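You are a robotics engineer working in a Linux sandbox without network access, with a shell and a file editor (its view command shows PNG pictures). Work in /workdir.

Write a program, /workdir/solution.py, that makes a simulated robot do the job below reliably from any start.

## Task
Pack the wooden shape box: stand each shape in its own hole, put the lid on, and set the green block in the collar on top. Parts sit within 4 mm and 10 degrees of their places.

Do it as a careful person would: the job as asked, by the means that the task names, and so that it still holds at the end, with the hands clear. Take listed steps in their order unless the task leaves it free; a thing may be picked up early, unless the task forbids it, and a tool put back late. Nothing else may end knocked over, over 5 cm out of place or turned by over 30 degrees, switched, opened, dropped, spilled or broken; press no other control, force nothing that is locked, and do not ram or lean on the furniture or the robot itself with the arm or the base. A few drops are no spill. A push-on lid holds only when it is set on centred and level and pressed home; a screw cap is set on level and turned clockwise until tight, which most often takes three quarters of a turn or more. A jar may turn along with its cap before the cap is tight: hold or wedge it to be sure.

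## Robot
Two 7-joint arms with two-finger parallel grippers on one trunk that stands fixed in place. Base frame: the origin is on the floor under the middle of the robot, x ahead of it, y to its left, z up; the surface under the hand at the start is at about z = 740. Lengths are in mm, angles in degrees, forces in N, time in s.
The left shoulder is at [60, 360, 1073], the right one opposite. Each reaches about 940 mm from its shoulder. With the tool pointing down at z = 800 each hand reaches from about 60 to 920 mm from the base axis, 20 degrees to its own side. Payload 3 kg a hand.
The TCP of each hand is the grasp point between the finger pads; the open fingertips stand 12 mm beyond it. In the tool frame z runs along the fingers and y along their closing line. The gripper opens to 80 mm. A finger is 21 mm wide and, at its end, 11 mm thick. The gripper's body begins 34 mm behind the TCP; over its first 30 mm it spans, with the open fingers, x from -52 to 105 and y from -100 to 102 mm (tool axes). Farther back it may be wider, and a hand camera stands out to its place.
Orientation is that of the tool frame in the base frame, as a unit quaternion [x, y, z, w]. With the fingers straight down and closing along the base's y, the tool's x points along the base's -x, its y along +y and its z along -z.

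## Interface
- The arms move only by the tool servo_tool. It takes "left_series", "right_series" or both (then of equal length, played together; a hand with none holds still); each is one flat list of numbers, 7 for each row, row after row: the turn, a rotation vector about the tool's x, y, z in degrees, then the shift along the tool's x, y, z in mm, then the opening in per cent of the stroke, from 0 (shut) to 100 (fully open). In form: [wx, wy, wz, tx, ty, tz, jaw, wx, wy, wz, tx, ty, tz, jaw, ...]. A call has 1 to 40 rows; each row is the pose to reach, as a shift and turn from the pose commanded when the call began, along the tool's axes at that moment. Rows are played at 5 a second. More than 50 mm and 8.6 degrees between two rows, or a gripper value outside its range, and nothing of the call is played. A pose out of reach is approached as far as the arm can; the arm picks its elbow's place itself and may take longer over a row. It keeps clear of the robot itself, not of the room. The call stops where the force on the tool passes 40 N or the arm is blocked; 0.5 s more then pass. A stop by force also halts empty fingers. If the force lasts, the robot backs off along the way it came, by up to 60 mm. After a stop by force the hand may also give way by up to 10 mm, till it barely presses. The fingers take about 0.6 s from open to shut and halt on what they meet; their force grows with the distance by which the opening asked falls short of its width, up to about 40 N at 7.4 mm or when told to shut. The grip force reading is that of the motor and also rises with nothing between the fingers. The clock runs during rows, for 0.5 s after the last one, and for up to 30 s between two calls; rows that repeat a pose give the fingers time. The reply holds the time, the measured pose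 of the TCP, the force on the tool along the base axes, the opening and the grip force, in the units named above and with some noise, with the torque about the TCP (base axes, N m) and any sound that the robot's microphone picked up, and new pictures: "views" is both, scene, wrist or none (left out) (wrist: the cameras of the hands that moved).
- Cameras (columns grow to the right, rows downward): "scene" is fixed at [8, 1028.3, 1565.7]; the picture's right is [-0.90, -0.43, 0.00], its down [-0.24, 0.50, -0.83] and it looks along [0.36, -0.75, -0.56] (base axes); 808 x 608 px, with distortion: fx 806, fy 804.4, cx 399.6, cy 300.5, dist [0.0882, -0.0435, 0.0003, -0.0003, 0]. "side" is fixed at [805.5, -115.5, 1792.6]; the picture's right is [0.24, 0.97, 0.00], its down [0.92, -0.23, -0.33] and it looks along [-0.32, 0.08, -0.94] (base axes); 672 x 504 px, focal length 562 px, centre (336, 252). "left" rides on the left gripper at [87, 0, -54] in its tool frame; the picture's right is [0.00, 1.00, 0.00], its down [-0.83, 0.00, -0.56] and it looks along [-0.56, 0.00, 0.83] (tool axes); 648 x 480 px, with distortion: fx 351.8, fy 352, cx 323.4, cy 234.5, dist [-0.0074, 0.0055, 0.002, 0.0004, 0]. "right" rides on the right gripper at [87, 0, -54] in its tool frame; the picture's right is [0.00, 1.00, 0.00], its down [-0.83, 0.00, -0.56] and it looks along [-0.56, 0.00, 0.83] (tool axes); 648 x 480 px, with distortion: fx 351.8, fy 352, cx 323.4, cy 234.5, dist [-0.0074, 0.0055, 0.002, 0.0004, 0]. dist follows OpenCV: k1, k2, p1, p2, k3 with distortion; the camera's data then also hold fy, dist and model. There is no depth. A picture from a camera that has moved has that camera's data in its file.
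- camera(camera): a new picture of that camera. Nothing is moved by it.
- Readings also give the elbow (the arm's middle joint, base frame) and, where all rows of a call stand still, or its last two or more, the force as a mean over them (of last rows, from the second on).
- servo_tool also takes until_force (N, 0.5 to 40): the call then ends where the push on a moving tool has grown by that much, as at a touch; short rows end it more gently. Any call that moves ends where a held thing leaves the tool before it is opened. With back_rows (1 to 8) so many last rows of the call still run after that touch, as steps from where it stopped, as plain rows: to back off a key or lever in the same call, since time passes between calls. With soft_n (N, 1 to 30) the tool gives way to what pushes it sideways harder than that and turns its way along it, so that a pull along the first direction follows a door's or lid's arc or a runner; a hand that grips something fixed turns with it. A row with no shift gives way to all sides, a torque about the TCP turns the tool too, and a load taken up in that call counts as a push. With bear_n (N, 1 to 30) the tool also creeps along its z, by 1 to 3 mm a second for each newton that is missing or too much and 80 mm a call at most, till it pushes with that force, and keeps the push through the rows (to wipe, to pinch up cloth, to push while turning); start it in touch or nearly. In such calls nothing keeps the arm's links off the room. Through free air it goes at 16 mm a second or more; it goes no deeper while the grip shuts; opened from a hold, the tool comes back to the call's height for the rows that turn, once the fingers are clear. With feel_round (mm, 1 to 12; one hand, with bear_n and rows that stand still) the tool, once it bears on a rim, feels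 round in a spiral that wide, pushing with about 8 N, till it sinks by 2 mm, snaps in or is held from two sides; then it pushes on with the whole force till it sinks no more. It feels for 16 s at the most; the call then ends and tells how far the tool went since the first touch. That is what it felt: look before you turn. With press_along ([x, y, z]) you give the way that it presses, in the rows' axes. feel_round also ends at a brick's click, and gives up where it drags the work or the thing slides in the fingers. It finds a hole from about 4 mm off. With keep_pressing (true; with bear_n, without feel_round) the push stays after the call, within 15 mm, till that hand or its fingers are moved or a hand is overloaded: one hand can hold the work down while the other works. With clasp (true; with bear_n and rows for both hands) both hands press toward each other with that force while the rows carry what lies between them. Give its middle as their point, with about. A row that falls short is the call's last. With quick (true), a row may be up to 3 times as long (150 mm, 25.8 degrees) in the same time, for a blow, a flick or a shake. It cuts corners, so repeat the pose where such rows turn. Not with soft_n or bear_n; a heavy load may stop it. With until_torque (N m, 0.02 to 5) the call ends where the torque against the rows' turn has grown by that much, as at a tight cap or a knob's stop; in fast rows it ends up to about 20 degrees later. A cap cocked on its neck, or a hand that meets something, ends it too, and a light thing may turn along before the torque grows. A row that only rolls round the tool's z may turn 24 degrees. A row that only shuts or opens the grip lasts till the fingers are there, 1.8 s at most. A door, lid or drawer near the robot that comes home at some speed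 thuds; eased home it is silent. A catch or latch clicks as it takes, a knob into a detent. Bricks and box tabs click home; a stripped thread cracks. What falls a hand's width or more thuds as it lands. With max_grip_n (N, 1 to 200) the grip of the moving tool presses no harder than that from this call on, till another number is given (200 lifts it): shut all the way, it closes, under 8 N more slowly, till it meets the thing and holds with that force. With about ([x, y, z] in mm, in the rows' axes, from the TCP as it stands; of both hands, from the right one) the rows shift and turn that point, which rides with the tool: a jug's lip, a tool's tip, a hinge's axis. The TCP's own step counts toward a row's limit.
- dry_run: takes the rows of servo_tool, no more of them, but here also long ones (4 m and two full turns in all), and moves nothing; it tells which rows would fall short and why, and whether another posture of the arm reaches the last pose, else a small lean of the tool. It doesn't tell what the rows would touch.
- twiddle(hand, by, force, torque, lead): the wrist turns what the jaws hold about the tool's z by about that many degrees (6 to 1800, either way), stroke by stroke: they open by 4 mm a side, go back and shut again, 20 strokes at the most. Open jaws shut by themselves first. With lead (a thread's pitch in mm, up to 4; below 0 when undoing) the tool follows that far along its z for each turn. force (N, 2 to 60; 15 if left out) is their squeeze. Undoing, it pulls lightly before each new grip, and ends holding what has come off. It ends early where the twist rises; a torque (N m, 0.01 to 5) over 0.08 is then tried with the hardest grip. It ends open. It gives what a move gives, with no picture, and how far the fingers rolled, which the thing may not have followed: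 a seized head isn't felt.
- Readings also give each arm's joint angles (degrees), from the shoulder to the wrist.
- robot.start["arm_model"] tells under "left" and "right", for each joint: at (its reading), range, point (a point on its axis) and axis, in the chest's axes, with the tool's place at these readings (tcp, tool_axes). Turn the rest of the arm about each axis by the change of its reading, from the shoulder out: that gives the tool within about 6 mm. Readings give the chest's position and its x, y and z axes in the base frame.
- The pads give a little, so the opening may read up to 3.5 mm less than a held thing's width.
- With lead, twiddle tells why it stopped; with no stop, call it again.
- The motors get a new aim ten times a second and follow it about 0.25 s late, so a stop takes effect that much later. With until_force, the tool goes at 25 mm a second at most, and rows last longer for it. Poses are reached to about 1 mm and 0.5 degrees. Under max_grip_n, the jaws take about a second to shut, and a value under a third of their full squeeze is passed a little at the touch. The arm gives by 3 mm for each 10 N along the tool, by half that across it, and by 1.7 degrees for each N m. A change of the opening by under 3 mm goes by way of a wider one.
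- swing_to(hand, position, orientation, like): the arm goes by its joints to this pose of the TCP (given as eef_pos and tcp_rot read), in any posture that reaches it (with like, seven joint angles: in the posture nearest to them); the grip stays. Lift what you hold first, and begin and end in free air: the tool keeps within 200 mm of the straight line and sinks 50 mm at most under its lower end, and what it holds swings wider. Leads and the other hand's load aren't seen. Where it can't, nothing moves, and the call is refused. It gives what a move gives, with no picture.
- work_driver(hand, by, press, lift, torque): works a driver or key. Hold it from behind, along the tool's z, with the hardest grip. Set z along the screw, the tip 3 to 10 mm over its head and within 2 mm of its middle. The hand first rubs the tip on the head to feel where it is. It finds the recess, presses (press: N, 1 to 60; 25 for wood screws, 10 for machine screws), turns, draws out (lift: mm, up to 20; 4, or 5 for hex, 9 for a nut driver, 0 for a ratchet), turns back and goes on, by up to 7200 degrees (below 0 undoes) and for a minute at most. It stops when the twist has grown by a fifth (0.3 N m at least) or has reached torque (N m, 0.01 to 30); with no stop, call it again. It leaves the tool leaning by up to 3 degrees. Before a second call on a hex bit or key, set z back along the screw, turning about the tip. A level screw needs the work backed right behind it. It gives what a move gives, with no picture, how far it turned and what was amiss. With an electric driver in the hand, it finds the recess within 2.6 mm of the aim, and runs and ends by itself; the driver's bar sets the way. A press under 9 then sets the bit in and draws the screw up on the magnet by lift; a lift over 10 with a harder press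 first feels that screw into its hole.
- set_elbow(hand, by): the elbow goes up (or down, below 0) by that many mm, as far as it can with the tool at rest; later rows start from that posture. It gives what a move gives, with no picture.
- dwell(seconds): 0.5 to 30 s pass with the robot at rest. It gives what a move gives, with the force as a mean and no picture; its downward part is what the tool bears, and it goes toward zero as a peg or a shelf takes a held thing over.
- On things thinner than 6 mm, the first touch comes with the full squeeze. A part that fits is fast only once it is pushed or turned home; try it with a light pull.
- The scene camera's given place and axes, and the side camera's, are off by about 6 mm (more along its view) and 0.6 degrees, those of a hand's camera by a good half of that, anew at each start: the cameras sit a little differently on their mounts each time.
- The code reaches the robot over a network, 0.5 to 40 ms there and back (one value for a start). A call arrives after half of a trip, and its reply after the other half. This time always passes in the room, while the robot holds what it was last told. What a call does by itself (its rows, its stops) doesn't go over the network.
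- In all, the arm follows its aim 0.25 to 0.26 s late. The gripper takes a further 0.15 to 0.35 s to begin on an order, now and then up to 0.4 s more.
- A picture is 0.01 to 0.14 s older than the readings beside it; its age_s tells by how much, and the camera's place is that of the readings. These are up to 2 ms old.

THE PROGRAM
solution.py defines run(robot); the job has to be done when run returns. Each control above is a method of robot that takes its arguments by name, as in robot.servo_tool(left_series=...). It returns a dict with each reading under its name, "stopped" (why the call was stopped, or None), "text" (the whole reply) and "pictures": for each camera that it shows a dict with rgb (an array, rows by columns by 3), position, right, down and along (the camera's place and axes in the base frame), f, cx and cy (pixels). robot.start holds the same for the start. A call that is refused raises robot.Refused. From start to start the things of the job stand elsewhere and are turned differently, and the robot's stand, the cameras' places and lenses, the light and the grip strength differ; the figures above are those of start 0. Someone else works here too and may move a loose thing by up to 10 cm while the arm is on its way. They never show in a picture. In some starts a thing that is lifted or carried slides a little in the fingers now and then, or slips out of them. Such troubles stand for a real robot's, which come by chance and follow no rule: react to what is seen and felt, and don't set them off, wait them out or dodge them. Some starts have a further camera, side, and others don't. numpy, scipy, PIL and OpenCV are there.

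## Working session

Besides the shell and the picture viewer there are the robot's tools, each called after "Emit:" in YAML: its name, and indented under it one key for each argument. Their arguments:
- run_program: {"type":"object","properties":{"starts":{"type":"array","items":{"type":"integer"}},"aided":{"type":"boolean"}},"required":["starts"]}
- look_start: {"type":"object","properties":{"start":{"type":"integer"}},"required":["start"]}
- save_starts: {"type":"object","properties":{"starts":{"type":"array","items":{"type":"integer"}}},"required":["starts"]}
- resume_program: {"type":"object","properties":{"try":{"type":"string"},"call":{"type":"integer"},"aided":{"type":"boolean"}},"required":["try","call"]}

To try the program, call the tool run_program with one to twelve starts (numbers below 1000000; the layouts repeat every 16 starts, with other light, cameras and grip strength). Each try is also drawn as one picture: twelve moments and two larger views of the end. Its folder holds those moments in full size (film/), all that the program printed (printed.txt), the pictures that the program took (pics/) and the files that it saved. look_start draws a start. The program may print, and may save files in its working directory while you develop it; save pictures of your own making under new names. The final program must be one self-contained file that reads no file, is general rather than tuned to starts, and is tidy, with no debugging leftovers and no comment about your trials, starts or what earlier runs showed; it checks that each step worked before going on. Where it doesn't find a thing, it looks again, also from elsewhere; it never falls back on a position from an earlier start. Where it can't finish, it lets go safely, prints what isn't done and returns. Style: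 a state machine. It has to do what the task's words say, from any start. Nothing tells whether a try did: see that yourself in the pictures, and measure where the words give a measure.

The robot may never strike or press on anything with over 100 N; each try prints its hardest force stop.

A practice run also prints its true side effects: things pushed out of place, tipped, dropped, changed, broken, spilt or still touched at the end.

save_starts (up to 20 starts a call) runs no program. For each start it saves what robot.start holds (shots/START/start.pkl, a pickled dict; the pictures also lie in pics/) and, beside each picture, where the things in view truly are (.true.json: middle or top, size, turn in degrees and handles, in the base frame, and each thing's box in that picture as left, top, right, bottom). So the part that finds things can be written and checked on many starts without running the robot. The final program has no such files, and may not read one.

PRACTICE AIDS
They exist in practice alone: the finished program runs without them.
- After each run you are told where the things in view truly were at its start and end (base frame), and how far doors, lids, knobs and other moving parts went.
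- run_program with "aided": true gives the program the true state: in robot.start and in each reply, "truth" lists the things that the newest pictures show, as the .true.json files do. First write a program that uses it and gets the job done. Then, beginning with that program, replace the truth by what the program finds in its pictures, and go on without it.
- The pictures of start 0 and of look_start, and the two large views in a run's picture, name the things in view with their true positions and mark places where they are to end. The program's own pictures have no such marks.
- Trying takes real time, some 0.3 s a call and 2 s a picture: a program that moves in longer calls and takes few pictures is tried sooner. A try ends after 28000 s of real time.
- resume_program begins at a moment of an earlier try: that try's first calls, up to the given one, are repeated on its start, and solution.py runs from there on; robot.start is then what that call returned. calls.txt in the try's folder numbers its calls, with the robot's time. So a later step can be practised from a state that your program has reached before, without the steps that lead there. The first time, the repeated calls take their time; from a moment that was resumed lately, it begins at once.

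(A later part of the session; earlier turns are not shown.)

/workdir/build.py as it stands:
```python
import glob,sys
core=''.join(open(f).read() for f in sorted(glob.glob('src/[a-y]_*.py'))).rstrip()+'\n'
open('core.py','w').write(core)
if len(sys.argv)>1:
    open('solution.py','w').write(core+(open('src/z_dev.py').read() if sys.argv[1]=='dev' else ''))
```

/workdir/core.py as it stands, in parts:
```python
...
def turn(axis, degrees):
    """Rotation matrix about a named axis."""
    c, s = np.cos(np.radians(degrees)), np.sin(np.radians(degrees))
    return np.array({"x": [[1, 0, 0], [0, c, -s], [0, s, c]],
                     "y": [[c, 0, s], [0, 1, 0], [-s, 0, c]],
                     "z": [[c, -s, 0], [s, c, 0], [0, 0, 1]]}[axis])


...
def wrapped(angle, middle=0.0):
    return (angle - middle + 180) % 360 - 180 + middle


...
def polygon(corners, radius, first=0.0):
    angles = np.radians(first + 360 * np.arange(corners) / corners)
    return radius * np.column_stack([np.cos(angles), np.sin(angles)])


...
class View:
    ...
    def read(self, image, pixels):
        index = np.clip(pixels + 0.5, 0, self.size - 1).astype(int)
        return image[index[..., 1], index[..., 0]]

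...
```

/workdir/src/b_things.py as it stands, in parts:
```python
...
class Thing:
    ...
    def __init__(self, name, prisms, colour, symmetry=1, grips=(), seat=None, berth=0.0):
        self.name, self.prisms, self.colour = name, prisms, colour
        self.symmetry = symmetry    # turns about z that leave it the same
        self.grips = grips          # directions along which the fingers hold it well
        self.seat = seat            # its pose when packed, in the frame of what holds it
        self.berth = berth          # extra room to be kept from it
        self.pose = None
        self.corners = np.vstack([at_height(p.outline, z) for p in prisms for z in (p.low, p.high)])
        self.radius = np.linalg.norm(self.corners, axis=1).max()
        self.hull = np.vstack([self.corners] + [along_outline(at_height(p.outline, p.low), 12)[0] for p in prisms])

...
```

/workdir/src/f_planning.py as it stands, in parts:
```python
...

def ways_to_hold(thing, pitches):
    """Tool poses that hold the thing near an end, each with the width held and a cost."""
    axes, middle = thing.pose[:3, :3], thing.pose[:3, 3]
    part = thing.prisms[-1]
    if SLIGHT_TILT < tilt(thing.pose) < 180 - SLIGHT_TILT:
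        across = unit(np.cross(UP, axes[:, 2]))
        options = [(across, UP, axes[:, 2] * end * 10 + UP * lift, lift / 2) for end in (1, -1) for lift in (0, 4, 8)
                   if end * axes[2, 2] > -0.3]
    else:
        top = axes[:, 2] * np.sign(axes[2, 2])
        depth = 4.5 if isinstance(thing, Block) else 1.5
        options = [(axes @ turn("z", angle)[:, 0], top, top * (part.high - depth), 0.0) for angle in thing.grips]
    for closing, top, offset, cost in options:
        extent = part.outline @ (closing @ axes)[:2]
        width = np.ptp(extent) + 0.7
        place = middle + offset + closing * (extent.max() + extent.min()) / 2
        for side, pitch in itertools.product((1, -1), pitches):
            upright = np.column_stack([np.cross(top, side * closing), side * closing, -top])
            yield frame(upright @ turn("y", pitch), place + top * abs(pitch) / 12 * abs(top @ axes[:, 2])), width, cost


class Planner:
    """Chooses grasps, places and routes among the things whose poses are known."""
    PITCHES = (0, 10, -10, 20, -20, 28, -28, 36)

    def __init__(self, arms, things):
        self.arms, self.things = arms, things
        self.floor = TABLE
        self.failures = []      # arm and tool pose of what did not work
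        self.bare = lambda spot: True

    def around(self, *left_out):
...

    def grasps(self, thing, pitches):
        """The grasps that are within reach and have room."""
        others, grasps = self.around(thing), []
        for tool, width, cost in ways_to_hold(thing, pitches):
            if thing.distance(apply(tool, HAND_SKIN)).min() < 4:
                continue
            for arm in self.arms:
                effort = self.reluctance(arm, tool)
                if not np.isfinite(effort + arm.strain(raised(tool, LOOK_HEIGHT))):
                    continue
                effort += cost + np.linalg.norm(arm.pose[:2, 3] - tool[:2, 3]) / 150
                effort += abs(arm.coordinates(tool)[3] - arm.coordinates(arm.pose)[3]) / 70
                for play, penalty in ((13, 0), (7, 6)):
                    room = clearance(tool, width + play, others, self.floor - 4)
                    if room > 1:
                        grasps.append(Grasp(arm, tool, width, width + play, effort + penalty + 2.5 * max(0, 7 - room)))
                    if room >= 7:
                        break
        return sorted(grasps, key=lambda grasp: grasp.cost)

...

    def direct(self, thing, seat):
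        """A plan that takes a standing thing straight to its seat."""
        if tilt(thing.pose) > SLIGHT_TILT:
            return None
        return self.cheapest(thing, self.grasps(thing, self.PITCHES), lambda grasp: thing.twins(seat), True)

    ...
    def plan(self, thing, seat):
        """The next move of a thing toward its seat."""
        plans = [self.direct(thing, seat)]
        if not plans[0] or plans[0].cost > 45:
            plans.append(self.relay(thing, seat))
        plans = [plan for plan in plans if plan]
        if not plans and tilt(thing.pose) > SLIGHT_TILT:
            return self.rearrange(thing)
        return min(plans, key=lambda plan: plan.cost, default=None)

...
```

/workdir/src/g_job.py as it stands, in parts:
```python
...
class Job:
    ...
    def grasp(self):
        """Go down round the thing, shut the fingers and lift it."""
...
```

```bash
SURE = 0.5              # quality from which a match is believed


class Job:
    """The state machine. Each state is a method that returns the next one.

    survey -> calibrate -> map -> choose -> look -> grasp -> carry -> insert -> release -> choose ...
    A thing that is not where it was thought to be leads to search, a move that fails to recover.
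    Before the lid goes on comes inspect, and at the end confirm and finish.
    """

    def __init__(self, robot):
        self.arms = {side: Arm(robot, side) for side in ("left", "right")}
        self.shapes, self.box, self.lid, self.block, self.leaflet, self.ball = make_things()
        self.blocks = self.shapes + [self.block]
        self.parts = self.shapes + [self.lid, self.block]
        self.planner = Planner(list(self.arms.values()), self.parts + [self.box, self.leaflet, self.ball])
        self.planner.bare = self.is_bare
        self.around = self.planner.around
        self.arm = None             # the arm at work
        self.overview = []          # views of the whole table
        self.packed = set()
        self.abandoned = set()
        self.tries = dict.fromkeys(self.parts, 0)
        self.last_seen = {}
        self.inspected = False
        self.thing = self.plan = None
        self.hold = None            # the pose of self.thing in the tool's frame, while it is held
        self.slips = 0

    def run(self):
        state, mishaps = self.survey, 0
        while state:
            try:
                state = state()
            except Trouble as trouble:
                print("Trouble:", str(trouble).splitlines()[0])
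                mishaps += 1
                state = self.recover if mishaps < 25 else None if state == self.finish else self.finish

    # ---- helpers

    @property
    def floor(self):
        return self.planner.floor

    def holder(self, part):
        return self.lid if part is self.block else self.box

    def seat(self, part):
        return self.holder(part).pose @ part.seat

    def place(self, thing, pose):
        """Note where a thing is, or with None that it is lost."""
        thing.pose = None if pose is None else right_way_up(thing, pose)
        if pose is not None:
            self.last_seen[thing] = pose[:3, 3]

    def travel(self, goal, picture=False):
        carried = None if self.hold is None else self.thing
        corners = self.planner.route(self.arm, goal, carried, self.hold)
        return self.arm.follow(self.arm.path(corners, 46 if carried is None else 34), picture, check=True)

    def use(self, arm):
        """Make this the arm at work, with the other one out of its way."""
        for other in self.arms.values():
            if other is not arm and difference(other.pose, other.rest)[0] > 30:
                self.arm = other
                self.travel(other.rest)
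        self.arm = arm

    def arm_for(self, spot):
        """The arm at work if it can look at a spot well, else the nearer one."""
        return min(self.arms.values(),
                   key=lambda arm: max(np.linalg.norm((spot - arm.shoulder)[:2]), 720) - 30 * (arm is self.arm))

    def views_from(self, poses):
        """Pictures from those of the poses that can be reached."""
        views = []
        for pose in poses:
            try:
                views.append(self.travel(pose, picture=True))
            except Trouble as trouble:
                print("A view is left out:", str(trouble).splitlines()[0])
        return views

    def look_at(self, spot, directions, arm=None):
        self.use(arm or self.arm_for(spot))
        self.arm.opening = STROKE
        return self.views_from(self.arm.viewpoint(spot, distance, twist, pitch) for twist, pitch, distance in directions)

    def look_around(self, stations):
        views = []
        for side, group in itertools.groupby(stations, key=lambda station: station[0]):
            self.use(self.arms[side])
            self.arm.opening = STROKE
            offset = self.arm.eye.given[:3, 3]
            taken = self.views_from(self.arm.within(frame(tool_axes(0, pitch), camera - tool_axes(0, pitch) @ offset),
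                                                    270, 700) for _, camera, pitch in group)
            if taken:
                self.arm.eye.balance(taken)
            views += taken
        return views

    def is_bare(self, spot, radius):
        """Whether the overview shows nothing but table round a spot."""
        points = at_height(disc(spot, radius, radius / 5), self.floor)
        shares = [view.read(view.likeness("table") * view.clear, view.project(points)).mean() for view in self.overview]
        return max(shares) > 0.85

    def find_box(self, views):
        spots = grid(np.arange(280, 900, 8), np.arange(-400, 620, 8))
        probes = at_height(polygon(4, 22), BOX_TOP)
        match = find_board(self.box, views, self.box.upright(5), spots, probes, floor=self.floor)
        if match and match.support > 0.4:
            self.place(self.box, match.pose)

    def find_lid(self, views):
        spots = grid(np.arange(200, 950, 8), np.arange(-500, 800, 8))
        spots = spots[np.linalg.norm(spots - self.box.pose[:2, 3], axis=1) > 190]
        probes = at_height(polygon(8, 70), LID_TOP)
        match = find_board(self.lid, views, self.lid.upright(4), spots, probes, [self.box], self.floor)
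        if match and match.support > SURE:
            self.place(self.lid, self.lid.resting(turn("z", heading(match.pose[:, 0])), match.pose[:2, 3], self.floor))

    def find_leaflet(self, views):
        spots = grid(np.arange(self.box.pose[0, 3] + 100, 1000, 8), np.arange(-400, 650, 8))
        probes = np.array([[3.0, 6.0, z] for z in np.linspace(-200, 200, 17)])
        attitudes = [turn("z", yaw) @ LEAFLET_STANDING for yaw in sorted(range(-24, 25, 2), key=abs)]
        match = find_board(self.leaflet, views, attitudes, spots, probes, self.around(self.leaflet), self.floor)
        if match and match.support > 0.3:
            self.leaflet.pose = match.pose

    def find_ball(self, views):
        best = 0.3
        for view in views:
            for pixel in view.blobs(self.ball.colour, 1):
                middle = view.on_level(pixel, self.floor + 42)
                cover = view.read(view.likeness(self.ball.colour), view.project(middle + at_height(polygon(12, 22), 0)))
                if cover.mean() > best:
                    best, self.ball.pose = cover.mean(), frame(place=(*middle[:2], self.floor))

    def find_standing(self, block, views, detail=None, near=None, sure=SURE):
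        """Look for a block standing on the table; tell whether it was found."""
        others = self.around(*self.blocks)
        spots = [spot for spot in block_spots(block, views, self.floor, others)
                 if near is None or near(spot)]
        score, pose = find_block(block, detail or views, spots, block.upright(7.5), self.floor, others)
        if score > sure:
            self.place(block, pose)
        return score > sure

    def follow_holder(self, holder, views):
        """Bring the pose of the box or lid, and of what is packed in it, up to date from close views."""
        others = self.around(holder) if holder is self.box else self.around(holder, self.box, *self.shapes)
        for radius in (4, 110):
            match = track(holder, views, holder.pose, radius, others, (4, 4, 0.6, 0.15, 0.15, 0.6))
            if match.support > SURE and match.points >= 25:
                self.place(holder, match.pose)
                for part in self.packed & set(self.blocks):
                    self.place(part, self.seat(part))
                return True
        return False

    def is_seated(self, part, views):
        """Whether the views show a part in its seat; if so, note it there."""
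        seat = self.seat(part)
        others = self.around(part, *(self.shapes + [self.box] if part is self.lid else ()))
        match = track(part, views, seat, 2, others, (2, 2, 2, 1.5, 1.5, 4))
        off = inverse(seat) @ match.pose
        seated = (quality(part, views, match, others, 0.3) > 0.42 and np.linalg.norm(off[:2, 3]) < 4
                  and off[2, 3] < 3.5 and tilt(off) < (1.8 if part is self.lid else 8))
        if seated:
            self.place(part, match.pose if part is self.lid else seat)
            self.packed.add(part)
        return seated

    def lose(self, part):
        self.packed.discard(part)
        self.place(part, None)
        self.inspected = self.inspected and part is self.block

    def measure_hold(self, view, trusted=True):
        """See how the thing sits in the fingers; tell whether it is still there."""
        if self.arm.width > 10:
            score, hold = find_hold(self.thing, view, self.hold, (), trusted)
            if score > 0.4:
                self.hold = hold
            self.thing.pose = view.tool @ self.hold
        return self.arm.width > 10

    def stage(self):
        """The parts whose turn it is."""
        for parts in (self.shapes, [self.lid], [self.block]):
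            if not self.packed.issuperset(parts):
                return [part for part in parts if part not in self.packed]
        return []

    # ---- states

    def survey(self):
        """Look over the table and find the box."""
        for stations in (SURVEY, WIDER_SURVEY):
            self.overview += self.look_around(stations)
            self.find_box(self.overview)
            if self.box.pose is not None:
                self.find_leaflet(self.overview)
                return self.calibrate
        print("The box is nowhere to be seen.")
        return self.finish

    def calibrate(self):
        """Find out, on the box, how each camera really sits on its hand."""
        heights = []
        for arm in sorted(self.arms.values(), key=lambda arm: arm is not self.arm):
            views = self.look_at(apply(self.box.pose, BOX_TOP * UP), CALIBRATION, arm)
            match = calibrate(arm.eye, views, self.box)
            if match.support < 0.6:
                arm.eye.mount = arm.eye.given
                self.find_box(views)
                match = calibrate(arm.eye, views, self.box)
            self.place(self.box, match.pose)
            heights.append(match.pose[2, 3])
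            self.overview += views
        self.planner.floor = np.mean(heights)
        for view in self.overview:
            view.prepare()
        return self.map

    def map(self):
        """Find everything else."""
        wide = self.overview[:len(SURVEY)]
        self.find_lid(wide)
        self.find_leaflet(wide)
        self.find_ball(wide)
        for block in self.blocks:
            self.find_standing(block, wide, self.overview, sure=0.3)
        return self.choose

    def choose(self):
        """Decide which thing to move next, and how."""
        parts = self.stage()
        if not parts:
            return self.confirm
        if parts == [self.lid] and not self.inspected and self.lid.pose is not None and not self.lid_on_box():
            return self.inspect
        parts = [part for part in parts if part not in self.abandoned and self.tries[part] < MOST_TRIES]
        for part in parts:
            if part.pose is None:
                self.thing = part
                return self.search
        plans = []
        for method, good in ((self.planner.direct, 14), (self.next_move, 60)):
            for part in parts:
                plan = None if part is self.lid and self.lid_on_box() and good < 60 else method(part, self.seat(part))
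                if plan:
                    plans.append(plan)
                    if plan.cost < good:
                        break
            if any(plan.cost < 45 for plan in plans):
                break
        if not plans:
            return self.finish
        self.plan = min(plans, key=lambda plan: plan.cost)
        self.thing = self.plan.thing
        return self.look

    def lid_on_box(self):
        return np.linalg.norm((self.lid.pose - self.box.pose)[:2, 3]) < 190

    def next_move(self, part, seat):
        """A lid that lies askew on the box goes back to the table, so that the shapes can be checked."""
        if part is self.lid and self.lid_on_box():
            return self.planner.relay(part, seat)
        return self.planner.plan(part, seat)

    def look(self):
        """Look at the thing from above its grasp, and plan again with what is seen."""
        thing, grasp = self.thing, self.plan.grasp
        self.tries[thing] += 1
        for _ in range(4):
            self.use(grasp.arm)
            self.arm.opening = max(grasp.opening, 48)
            view = self.travel(raised(grasp.tool, LOOK_HEIGHT + 15 * (thing is self.lid)), picture=True)
            if not self.follow_thing(view):
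                self.lose(thing)
                return self.search
            self.follow_neighbours(view)
            self.plan = self.next_move(thing, self.seat(thing))
            if self.plan is None:
                return self.choose
            grasp, before = self.plan.grasp, grasp
            if grasp.arm is before.arm and np.all(np.less(difference(grasp.tool, before.tool), (15, 12))):
                return self.grasp
        return self.grasp if grasp.arm is self.arm else self.choose

    def follow_thing(self, view):
        """Find the thing at hand in a close view, where it was or near there."""
        thing, others = self.thing, self.around(self.thing)
        if thing is self.lid and self.lid_on_box():
            others = []
        match = track(thing, [view], thing.pose, 9, others)
        if isinstance(thing, Block) and quality(thing, [view], match, others) < 0.75:
            poses = turned_by(thing.pose, range(0, 360 // thing.symmetry if tilt(thing.pose) < 5 else 360, 8))
            _, start = scan(thing, [view], poses, disc(np.zeros(2), 24, 3), 3, most=40)[0]
            match = max(match, track(thing, [view], start, 3, others),
                        key=lambda found: quality(thing, [view], found, others))
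        if quality(thing, [view], match, others) > SURE:
            self.place(thing, match.pose)
            return True
        before = thing.pose[:3, 3]
        return isinstance(thing, Block) and self.find_standing(
            thing, [view], near=lambda spot: np.linalg.norm(spot - before) < 130, sure=0.65)

    def follow_neighbours(self, view):
        """Correct the loose blocks round the thing at hand, and notice any that were put there."""
        middle = self.thing.pose[:3, 3]
        for block in self.blocks:
            if block is self.thing or block in self.packed or block.pose is None:
                continue
            others, before = self.around(block), block.pose[:3, 3]
            if np.linalg.norm(before - middle) < 240:
                match = track(block, [view], block.pose, 6, others)
                if quality(block, [view], match, others) > SURE:
                    self.place(block, match.pose)
                else:
                    self.find_standing(block, [view], sure=0.72, near=lambda spot: (
                        np.linalg.norm(spot - middle) < 120 and np.linalg.norm(spot - before) < 125))

    def grasp(self):
        """Go down round the thing, shut the fingers and lift it."""
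        arm, thing, grasp = self.arm, self.thing, self.plan.grasp
        hold = inverse(grasp.tool) @ thing.pose
        arm.opening = grasp.opening
        view = arm.go(raised(grasp.tool, 30), picture=True)
        others = [] if thing is self.lid else self.around(thing)
        match = track(thing, [view], thing.pose, 5, others)
        if quality(thing, [view], match, others) < 0.4 or difference(match.pose, thing.pose)[1] > 8:
            return self.look if self.tries[thing] < MOST_TRIES else self.choose
        self.place(thing, match.pose)
        tool = thing.pose @ inverse(hold)
        arm.feel([raised(tool, arm.pose[2, 3] - tool[2, 3]), tool], 6)
        if arm.pose[2, 3] - tool[2, 3] > 4:
            self.planner.failures.append((arm, tool))
            arm.go(raised(arm.pose, 60))
            return self.choose
        if abs((inverse(tool) @ arm.pose)[1, 3]) > 2:
            arm.feel([raised(tool, arm.pose[2, 3] - tool[2, 3])], 6)
        arm.grip(0)
        if not grasp.width - 9 < arm.width < grasp.width + 3:
            self.planner.failures.append((arm, tool))
            arm.grip(grasp.opening)
            arm.go(raised(arm.pose, 60))
            return self.choose
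        self.hold = inverse(arm.pose) @ thing.pose
        self.hold[1, 3] = hold[1, 3]
        self.slips = 0
        view = arm.follow(arm.path([raised(arm.pose, 15), raised(arm.pose, LOOK_HEIGHT)], 22), picture=True)
        return self.carry if self.measure_hold(view) else self.recover

    def carry(self):
        """Take the thing over its goal."""
        arm, thing, plan = self.arm, self.thing, self.plan
        goals = thing.twins(self.seat(thing)) if plan.packs else [plan.goal]
        _, goal = self.planner.placing(arm, thing, self.hold, arm.width, goals if self.slips < 3 else [])
        if goal is None:
            return self.put_aside
        plan.goal = goal
        view = self.travel(raised(goal, 58 if plan.packs else 30) @ inverse(self.hold), picture=True)
        if not self.measure_hold(view):
            return self.recover
        if not plan.packs:
            return self.set_down
        if thing is not self.lid and not self.follow_holder(self.holder(thing), [view]):
            self.slips += 1
        self.above = view
        return self.insert

    def put_aside(self):
        """Choose a place on the table for a thing that cannot go where it was meant to."""
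        thing = self.thing
        self.planner.failures.append((self.arm, self.plan.grasp.tool))
        axis = thing.pose[:3, 2]
        level = Rotation.align_vectors([unit(axis * (1, 1, 0)) + 1e-6], [axis])[0].as_matrix() @ thing.pose[:3, :3]
        for attitude in (np.eye(3), turn("x", 180), level):
            goals = [goal for spot in self.planner.free_spots(thing) for goal in self.planner.on_table(thing, attitude, spot)]
            _, goal = self.planner.placing(self.arm, thing, self.hold, self.arm.width, goals)
            if goal is not None:
                self.plan.goal, self.plan.packs, self.slips = goal, False, 0
                return self.carry
        return self.finish

    def insert(self):
        """Lower the thing into its seat, feeling for the opening if it lands on the rim."""
        arm, thing = self.arm, self.thing
        depth = COLLAR_TOP - LID_TOP if thing is self.block else BOX_TOP - BOX_LEDGE

        def goal():
            return min(thing.twins(self.seat(thing)), key=lambda pose: difference(pose, self.plan.goal)[1])

        def left():
            return (arm.pose @ self.hold - goal())[2, 3]

        for attempt in range(3):
            view = arm.go(raised(goal(), depth + 8) @ inverse(self.hold), picture=True, pace=14)
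            if not self.measure_hold(view, trusted=attempt == 0):
                return self.recover
            if thing is not self.lid:
                self.follow_holder(self.holder(thing), [view])
            tool = goal() @ inverse(self.hold)
            arm.feel([raised(tool, max(left(), depth + 4)), raised(tool, -4)], 5)
            if left() > depth - 5 and arm.width > 10:
                arm.play([arm.pose] * 3, bear_n=8, feel_round=5)
                if depth - 5 > left() > 2.5:
                    arm.feel([raised(arm.pose, -left() - 4)], 6)
            if arm.width < 10:
                return self.recover
            if left() < 3.5:
                return self.release
            arm.go(raised(arm.pose, max(depth + 5 - left(), 4)), pace=10)
        self.planner.failures.append((arm, tool))
        self.slips += 1
        return self.carry

    def set_down(self):
        """Lower the thing until it stands on the table."""
        tool = self.plan.goal @ inverse(self.hold)
        self.arm.feel([raised(tool, self.arm.pose[2, 3] - tool[2, 3]), raised(tool, -8)], 4)
        return self.release

    def release(self):
        """Let go, lift the hand and see how the thing stands."""
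        arm, thing = self.arm, self.thing
        self.place(thing, self.plan.goal)
        self.hold = None
        arm.grip(arm.width + RELEASE + 1)
        arm.go(raised(arm.pose, 24), pace=12)
        arm.opening = STROKE
        view = arm.go(raised(arm.pose, 56 + 40 * (thing is self.lid)), picture=True, pace=35)
        if self.plan.packs:
            if thing is not self.lid:
                self.follow_holder(self.holder(thing), [view])
            done = self.is_seated(thing, [view])
        else:
            done = self.follow_thing(view)
        if not done:
            self.lose(thing)
        return self.choose

    def recover(self):
        """After a move that failed or a thing that slipped out: back off, and go on from what is so."""
        arm, thing = self.arm, self.thing
        if self.hold is not None and arm.width < 10:
            print(f"The {thing.name} slipped out of the fingers.")
            self.place(thing, arm.pose @ self.hold)
            self.lose(thing)
            self.hold = None
        elif self.plan is not None:
            aim = self.plan.grasp.tool if self.hold is None else self.plan.goal @ inverse(self.hold)
            self.planner.failures.append((arm, aim))
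        arm.play(arm.path([arm.within(raised(arm.pose, 50 if arm.pose[2, 3] < self.floor + 200 else 0), 280, 700)], 20))
        if self.hold is not None:
            self.slips += 1
            return self.carry
        return self.choose if self.last_seen.keys() - {self.box} else self.survey

    def search(self):
        """Look for a lost thing: where it was last, then from elsewhere, then all over the table."""
        thing = self.thing
        self.tries[thing] += 1
        if thing in self.last_seen:
            spot = np.append(self.last_seen[thing][:2], self.floor + 30)
            for directions in ([(-50, 4, 250), (50, 4, 250), (0, 26, 250)], [(-90, 14, 330), (0, 0, 340), (90, 14, 330)]):
                if self.locate(thing, self.look_at(spot, directions)):
                    return self.choose
        for stations in (SURVEY, WIDER_SURVEY):
            views = self.look_around(stations)
            if self.locate(thing, views):
                return self.choose
            for spot in [] if thing is self.lid else block_spots(thing, views, self.floor, ())[:2]:
                if self.locate(thing, self.look_at(spot, [(-50, 4, 230), (50, 4, 230), (0, 26, 230)])):
                    return self.choose
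        self.abandoned.add(thing)
        return self.choose

    def locate(self, thing, views):
        """Find a lost thing in these views, however it lies; tell whether it was found."""
        if not views:
            return False
        if self.lid not in self.packed and thing is not self.lid:
            self.follow_holder(self.box, views)
        if thing in self.stage() and self.is_seated(thing, views):
            return True
        if thing is self.lid:
            self.find_lid(views)
            return thing.pose is not None
        if self.find_standing(thing, views, sure=0.68):
            return True
        spots = crossings(thing, views, self.floor)[:4]
        score, pose = find_tumbled(thing, views, spots, self.around())
        if score > SURE:
            self.place(thing, pose)
        return score > SURE or self.find_standing(thing, views)

    def inspect(self):
        """Before the lid goes on, see that every shape stands in its hole."""
        plan = self.planner.direct(self.lid, self.seat(self.lid))
        views = self.look_at(apply(self.box.pose, BOX_TOP * UP), [(-30, 14, 240), (30, 26, 240)], plan and plan.grasp.arm)
        if not self.follow_holder(self.box, views):
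            self.find_box(views)
        self.inspected = True
        for shape in self.shapes:
            if not self.is_seated(shape, views):
                self.lose(shape)
        self.inspected = self.inspected or self.packed.issuperset(self.shapes)
        return self.choose

    def confirm(self):
        """See that the lid and the green block are still in their places."""
        views = self.look_at(apply(self.lid.pose, COLLAR_TOP * UP), [(0, 16, 240)])
        for part in (self.lid, self.block):
            if not self.is_seated(part, views):
                self.lose(part)
                return self.choose
        return self.finish

    def finish(self):
        """Let go of anything still held, move the hands clear and say what is not done."""
        if self.hold is not None:
            self.hold = None
            self.arm.feel([raised(self.arm.pose, -140)], 4)
            self.arm.grip(self.arm.width + RELEASE)
            self.arm.go(raised(self.arm.pose, 90))
        for self.arm in sorted(self.arms.values(), key=lambda arm: arm is not self.arm):
            if difference(self.arm.pose, self.arm.rest)[0] > 30:
                self.travel(self.arm.rest)


def run(robot):
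    job = Job(robot)
    job.run()
    missing = [part.name for part in job.parts if part not in job.packed]
    print("Not done: " + ", ".join(missing) + " not in place." if missing else "The box is packed.")
E
cat > src/z_dev.py <<'E'


# ---- development recorder
import pickle as _pickle, time as _time, traceback as _tb, os as _os
_run = run
_T = open(_os.environ.get('TRACE', 'trace.txt'), 'w')
def note(*a):
    print(*[np.round(x, 2).tolist() if isinstance(x, (np.ndarray, float, np.floating)) else x for x in a], file=_T, flush=True)
class _Rec:
    def __init__(s, robot):
        s.robot, s.start, s.Refused, s.log = robot, robot.start, robot.Refused, [('start', {}, robot.start)]
    def __getattr__(s, name):
        def call(**kw):
            try: r = getattr(s.robot, name)(**kw)
            except s.Refused as e:
                s.log.append((name, kw, str(e))); note('  REFUSED', name, str(e)[:200]); raise
            s.log.append((name, kw, r))
            if name == 'servo_tool':
                h = 'left' if 'left_series' in kw else 'right'
                note('  #%d' % (len(s.log) - 1), h[0], r['clock'], np.array(r[h + '_eef_pos']), 'w', r[h + '_grip_width'], 'F', np.array(r[h + '_contact_force']),
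                     *[f'{k}={v}' for k, v in kw.items() if 'series' not in k and v != 'none'], (r['stopped'] or '')[:110])
            elif name == 'dry_run' and 'fall short' in r['text']: note('  dry', r['text'][:300])
            return r
        return call
def _six(p): return np.r_[p[:3, 3], heading(p[:, 0]), tilt(p)]
def _wrap(owner, name, show):
    f = owner[name] if isinstance(owner, dict) else getattr(owner, name)
    def g(*a, **k):
        r = f(*a, **k); show(r, *a, **k); return r
    g.__name__ = name
    owner.__setitem__(name, g) if isinstance(owner, dict) else setattr(owner, name, g)
def _state(name):
    f = getattr(Job, name)
    def g(s):
        note(name.upper(), s.thing.name if s.thing else '', '%.0fs' % (_time.process_time()))
        try: r = f(s)
        except Trouble as e: note('TROUBLE', str(e)[:200]); raise
        if name in ('choose', 'look') and s.plan and r.__name__ in ('look', 'grasp'):
            p = s.plan; a = p.grasp.arm
            note('  plan', p.thing.name, a.side, 'packs' if p.packs else 'TABLE', p.cost, 'pick', a.coordinates(p.grasp.tool).round(), 'put', a.coordinates(p.goal @ inverse(p.thing.pose) @ p.grasp.tool).round(), 'w', p.grasp.width, p.grasp.opening)
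        if name == 'map':
            for t in s.planner.things: note('  map', t.name, None if t.pose is None else _six(t.pose).round())
        return r
    g.__name__ = name; setattr(Job, name, g)
for _n in 'survey calibrate map choose look grasp carry put_aside insert set_down release recover search inspect confirm finish'.split(): _state(_n)
_Q = []
_wrap(globals(), 'quality', lambda r, t, v, m, *a, **k: _Q.append((t.name, r, m)))
def _lastq(): n, r, m = _Q[-1]; return 'q %.2f sup %.2f n %d' % (r, m.support, m.points), _six(m.pose)
_wrap(globals(), 'calibrate', lambda r, e, v, b: note('  cal', r.support, _six(r.pose), (inverse(e.given) @ e.mount)[:3, 3]))
_wrap(globals(), 'find_hold', lambda r, t, v, h, *a: note('  hold', r[0], 'moved', np.r_[(r[1] - h)[:3, 3], rotation_vector(r[1][:3, :3] @ h[:3, :3].T)].round(1)))
_wrap(globals(), 'find_tumbled', lambda r, t, v, s, *a: note('  tumbled', len(s), r[0], None if r[1] is None else _six(r[1])))
_wrap(Job, 'follow_thing', lambda r, s, v: note('  thing', r, *_lastq()))
_wrap(Job, 'follow_holder', lambda r, s, h, v: note('  holder', r, _six(h.pose)))
_wrap(Job, 'is_seated', lambda r, s, p, v: note('  seated', p.name, r, _lastq()[0], _six(inverse(s.seat(p)) @ _Q[-1][2].pose).round(1)))
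def run(robot):
    rec = _Rec(robot)
    try: _run(rec)
    except Exception: note(_tb.format_exc()); raise
    finally:
        if hasattr(robot, 'replayed'): return
        with open('rec.pkl', 'wb') as f: _pickle.dump(rec.log, f)
E
python3 build.py dev; cat > t14.py <<'E'
from logs import *
import time,sys
from multiprocessing import Pool
def one(n):
    log,T=load(n)
    class R: start=log[0][1]
    j=K.Job(R);P=j.planner;P.bare=lambda s,r:True
    for t in j.parts+[j.box,j.leaflet]: t.pose=truepose(t,T)
    if 'tennis ball' in T: j.ball.pose=K.frame(place=(*T['tennis ball']['centre'][:2],740))
    for a in j.arms.values(): a.pose=a.rest
    j.inspected=True;o=[str(n)];t0=time.time();prev=None
    for _ in range(20):
        s=j.choose()
        if s.__name__!='look': break
        p=j.plan;a=p.grasp.arm;hold=K.inverse(p.grasp.tool)@p.thing.pose
        if prev and prev is not a: prev.pose=prev.rest
        prev=a;x=''
        try:
            a.width=a.opening=48;c=P.route(a,K.raised(p.grasp.tool,85));a.pose=c[-1];x+='d'*(len(c)>3)
            c=P.route(a,K.raised(p.goal,58)@K.inverse(hold),p.thing,hold);x+='D'*(len(c)>3)
        except K.Trouble: x+='NOROUTE'
        a.pose=K.raised(p.goal@K.inverse(hold),80)
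        pit=a.coordinates(p.grasp.tool)[4]
        o.append('%s%s%s:%.0f%s'%(p.thing.name[:2],a.side[0].upper(),'' if p.packs else '>T',p.cost,('/%.0f'%pit if abs(pit)>1 else '')+x))
        j.place(p.thing,p.goal)
        if p.packs: j.packed.add(p.thing)
    return ' '.join(o)+' '+s.__name__+' %.0fs'%(time.time()-t0)
if __name__=='__main__':
    with Pool(2) as p:
        for s in p.imap(one,[int(a) for a in sys.argv[1:]] or range(17,33)): print(s)
E
OMP_NUM_THREADS=1 python3 t14.py
```

```text
17 paL:12/-10 clR:3 reL:7 diR:3 sqL:5 ovL:3 heR:3 stR:24/-20 liL:1 grR:4 confirm 5s
18 stL:3 paL:3 clL:3 reL:2 diL:2 sqL:2 ovL:3 heR:3 liL:2 grR:5 confirm 3s
19 stL:4 paL:5 clR:2 reL:4 diL:2 sqL:2 ovL:3 heR:4 liL:2 grR:3 confirm 3s
20 paL:5 clL:2 diR:3 sqR:2 ovR:2 heR:2 reR:25/-20 stR:31/-20dD liL:1 grR:3 confirm 7s
21 clR:3 stR:13/-10 reR:2 diR:2 sqR:1 ovR:3 heR:2 paL:22/20 liL:2 grR:2 confirm 4s
22 stR:1 paR:4D clR:2 reR:2 sqR:3 ovR:3 heR:2 diR:17/-20 liL:2 grL:2 confirm 4s
23 stR:11/-10 paR:3 clR:1 reR:2 diR:2 sqR:3 ovR:2 heR:2 liL:2 grR:2 confirm 3s
24 stR:4 paR:3 clR:2 reR:2 diR:3 sqR:3 ovL:3 heL:2 liL:2 grR:3 confirm 3s
25 stR:12/-10 paR:3 clR:2 reR:1 diR:3 sqR:3 ovR:2 heR:3 liL:1 grL:2 confirm 3s
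26 stL:4d paL:2 clR:3 reL:4 sqL:2 ovL:3 heL:2 finish 2s
27 stR:2 paR:4 clR:3 reR:3 diR:2 sqR:6 heR:2 finish 2s
28 stR:2 paR:2 clR:1 reR:2 diR:2 sqR:1 ovL:6 heR:2 liL:2 grR:3 confirm 3s
29 stL:4 paL:4 clL:2 reL:1 diL:3 sqL:2 ovL:2 heR:3 liL:2 grL:3 confirm 3s
30 stL:3 clL:3 reR:12/-10 diR:2 sqR:2 ovR:3 heR:2 paR:15/-10 liL:2 grR:4 confirm 5s
31 stL:12 paL:3 clL:2 reL:2 diL:2 sqR:4 ovR:2 heR:1 liL:2 grR:24/-20 confirm 3s
32 stR:3 paR:3 clR:2 reR:2 diR:2 sqR:2 ovR:2 heL:5 liL:2 grR:2 confirm 3s
```

```bash
cd /workdir; python3 - <<'E'
s=open('src/f_planning.py').read()
s=s.replace('''def ways_to_hold(thing, pitches):
    """Tool poses that hold the thing near an end, each with the width held and a cost."""''','''def ways_to_hold(thing, pitches, askew):
    """Tool poses that hold the thing near an end, each with the width held and a cost.

    With askew, a standing block may also be held across its corners.
    """''')
s=s.replace('''        options = [(axes @ turn("z", angle)[:, 0], top, top * (part.high - depth), 0.0) for angle in thing.grips]
''','''        angles = [(angle, 0.0) for angle in thing.grips]
        if askew and isinstance(thing, Block):
            angles += [(angle, 14.0) for angle in range(0, 180, 15)
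                       if min(abs(wrapped(2 * (angle - grip))) for grip in thing.grips) > 20]
        options = [(axes @ turn("z", angle)[:, 0], top, top * (part.high - depth), cost) for angle, cost in angles]
''')
s=s.replace("PITCHES = (0, 10, -10, 20, -20, 28, -28, 36)","PITCHES = (0, 10, -10, 20, -20, 28, -28, 36, -34)")
s=s.replace("def grasps(self, thing, pitches):","def grasps(self, thing, pitches, askew=True):").replace("ways_to_hold(thing, pitches):\n            if","ways_to_hold(thing, pitches, askew):\n            if")
s=s.replace("def direct(self, thing, seat):","def direct(self, thing, seat, askew=False):").replace("self.grasps(thing, self.PITCHES), lambda","self.grasps(thing, self.PITCHES, askew), lambda")
s=s.replace('''        if not plans[0] or plans[0].cost > 45:
''','''        if not plans[0] or plans[0].cost > 22:
            plans = [self.direct(thing, seat, askew=True)]
        if not plans[0] or plans[0].cost > 45:
''')
open('src/f_planning.py','w').write(s)
s=open('src/g_job.py').read()
s=s.replace("if not grasp.width - 9 < arm.width < grasp.width + 3:","if not thing.thinnest - 4 < arm.width < grasp.width + 3:")
s=s.replace("any(plan.cost < 45 for plan in plans)","any(plan.cost < 22 for plan in plans)")
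open('src/g_job.py','w').write(s)
s=open('src/b_things.py').read()
s=s.replace("        self.hull = ","        self.thinnest = np.ptp(prisms[-1].outline @ polygon(72, 1).T, axis=0).min()\n        self.hull = ")
open('src/b_things.py','w').write(s)
E
python3 build.py dev; OMP_NUM_THREADS=1 python3 t14.py 26 27 17 20
```

```text
26 stL:4d paL:2 clR:3 reL:4 sqL:2 ovL:3 heL:2 finish 3s
27 stR:2 paR:4 clR:3 reR:3 diR:2 sqR:6 heR:2 ovR:16 liL:2 grR:3 confirm 5s
17 paL:12/-10 clR:3 reL:7 diR:3 sqL:5 ovL:3 heR:3 stR:24/-20 liL:1 grR:4 confirm 7s
20 paL:5 clL:2 diR:3 sqR:2 ovR:2 heR:2 reR:25/-20 stR:31/-20dD liL:1 grR:3 confirm 8s
```

Emit:
run_program:
  starts: [0]

```text
start 0: the program ran to its end; ended at 463 s after 176 calls; force stops 0; side effects: none; picture: runs/007_start0/film.png
truly, at the start (base frame, mm): square shape middle [697.0, -255.0, 760.0], turned -159.0 degrees; oval shape middle [557.0, -177.0, 760.0], turned 165.0 degrees; hexagon shape middle [357.0, -227.0, 760.0], turned -118.0 degrees; rectangle shape middle [619.0, -369.0, 760.0], turned 118.0 degrees; diamond shape middle [452.0, -127.0, 760.0], turned 143.0 degrees; star shape middle [720.0, -335.0, 760.0], turned 172.0 degrees; parallelogram shape middle [747.0, -131.0, 760.0], turned -62.0 degrees; clover shape middle [414.0, 21.0, 760.0], turned -5.0 degrees; shape box lid middle [552.0, 275.0, 772.0], turned -106.0 degrees; top block middle [497.0, -248.0, 760.0], turned -58.0 degrees; shape box middle [595.0, 25.0, 764.0], turned -90.0 degrees; face plate middle [565.0, -565.0, 748.0], turned -89.0 degrees; battery pack middle [710.0, -480.0, 749.0], turned -84.0 degrees; rumble motor middle [695.0, -555.0, 751.0], turned -90.0 degrees; tennis ball middle [798.0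, -440.0, 777.0], turned 78.0 degrees; odds dish middle [798.0, -440.0, 753.0], turned 78.0 degrees
truly, at the end (base frame, mm): square shape middle [529.0, 86.0, 790.0], turned -70.0 degrees; oval shape middle [527.0, 22.0, 790.0], turned 180.0 degrees; hexagon shape middle [529.0, -42.0, 790.0], turned -151.0 degrees; rectangle shape middle [594.0, 87.0, 790.0], turned -90.0 degrees; diamond shape middle [594.0, -42.0, 790.0], turned -1.0 degrees; star shape middle [657.0, 85.0, 790.0], turned -162.0 degrees; parallelogram shape middle [657.0, 22.0, 790.0], turned -90.0 degrees; clover shape middle [656.0, -42.0, 790.0], turned 43.0 degrees; shape box lid middle [592.0, 21.0, 802.0], turned -90.0 degrees; top block middle [591.0, 21.0, 840.0], turned 45.0 degrees; face plate middle [565.0, -565.0, 748.0], turned -89.0 degrees; folded orange shorts middle [444.0, 761.0, 762.0], turned -89.0 degrees; folded orange shorts middle [449.0, 770.0, 747.0], turned -91.0 degrees; rumble motor middle [695.0, -555.0, 751.0], turned -90.0 degrees; battery pack middle [710.0, -480.0, 749.0], turned -84.0 degrees; rumble motor middle [695.0, -610.0, 751.0], turned -90.0 degrees
The box is packed.
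```

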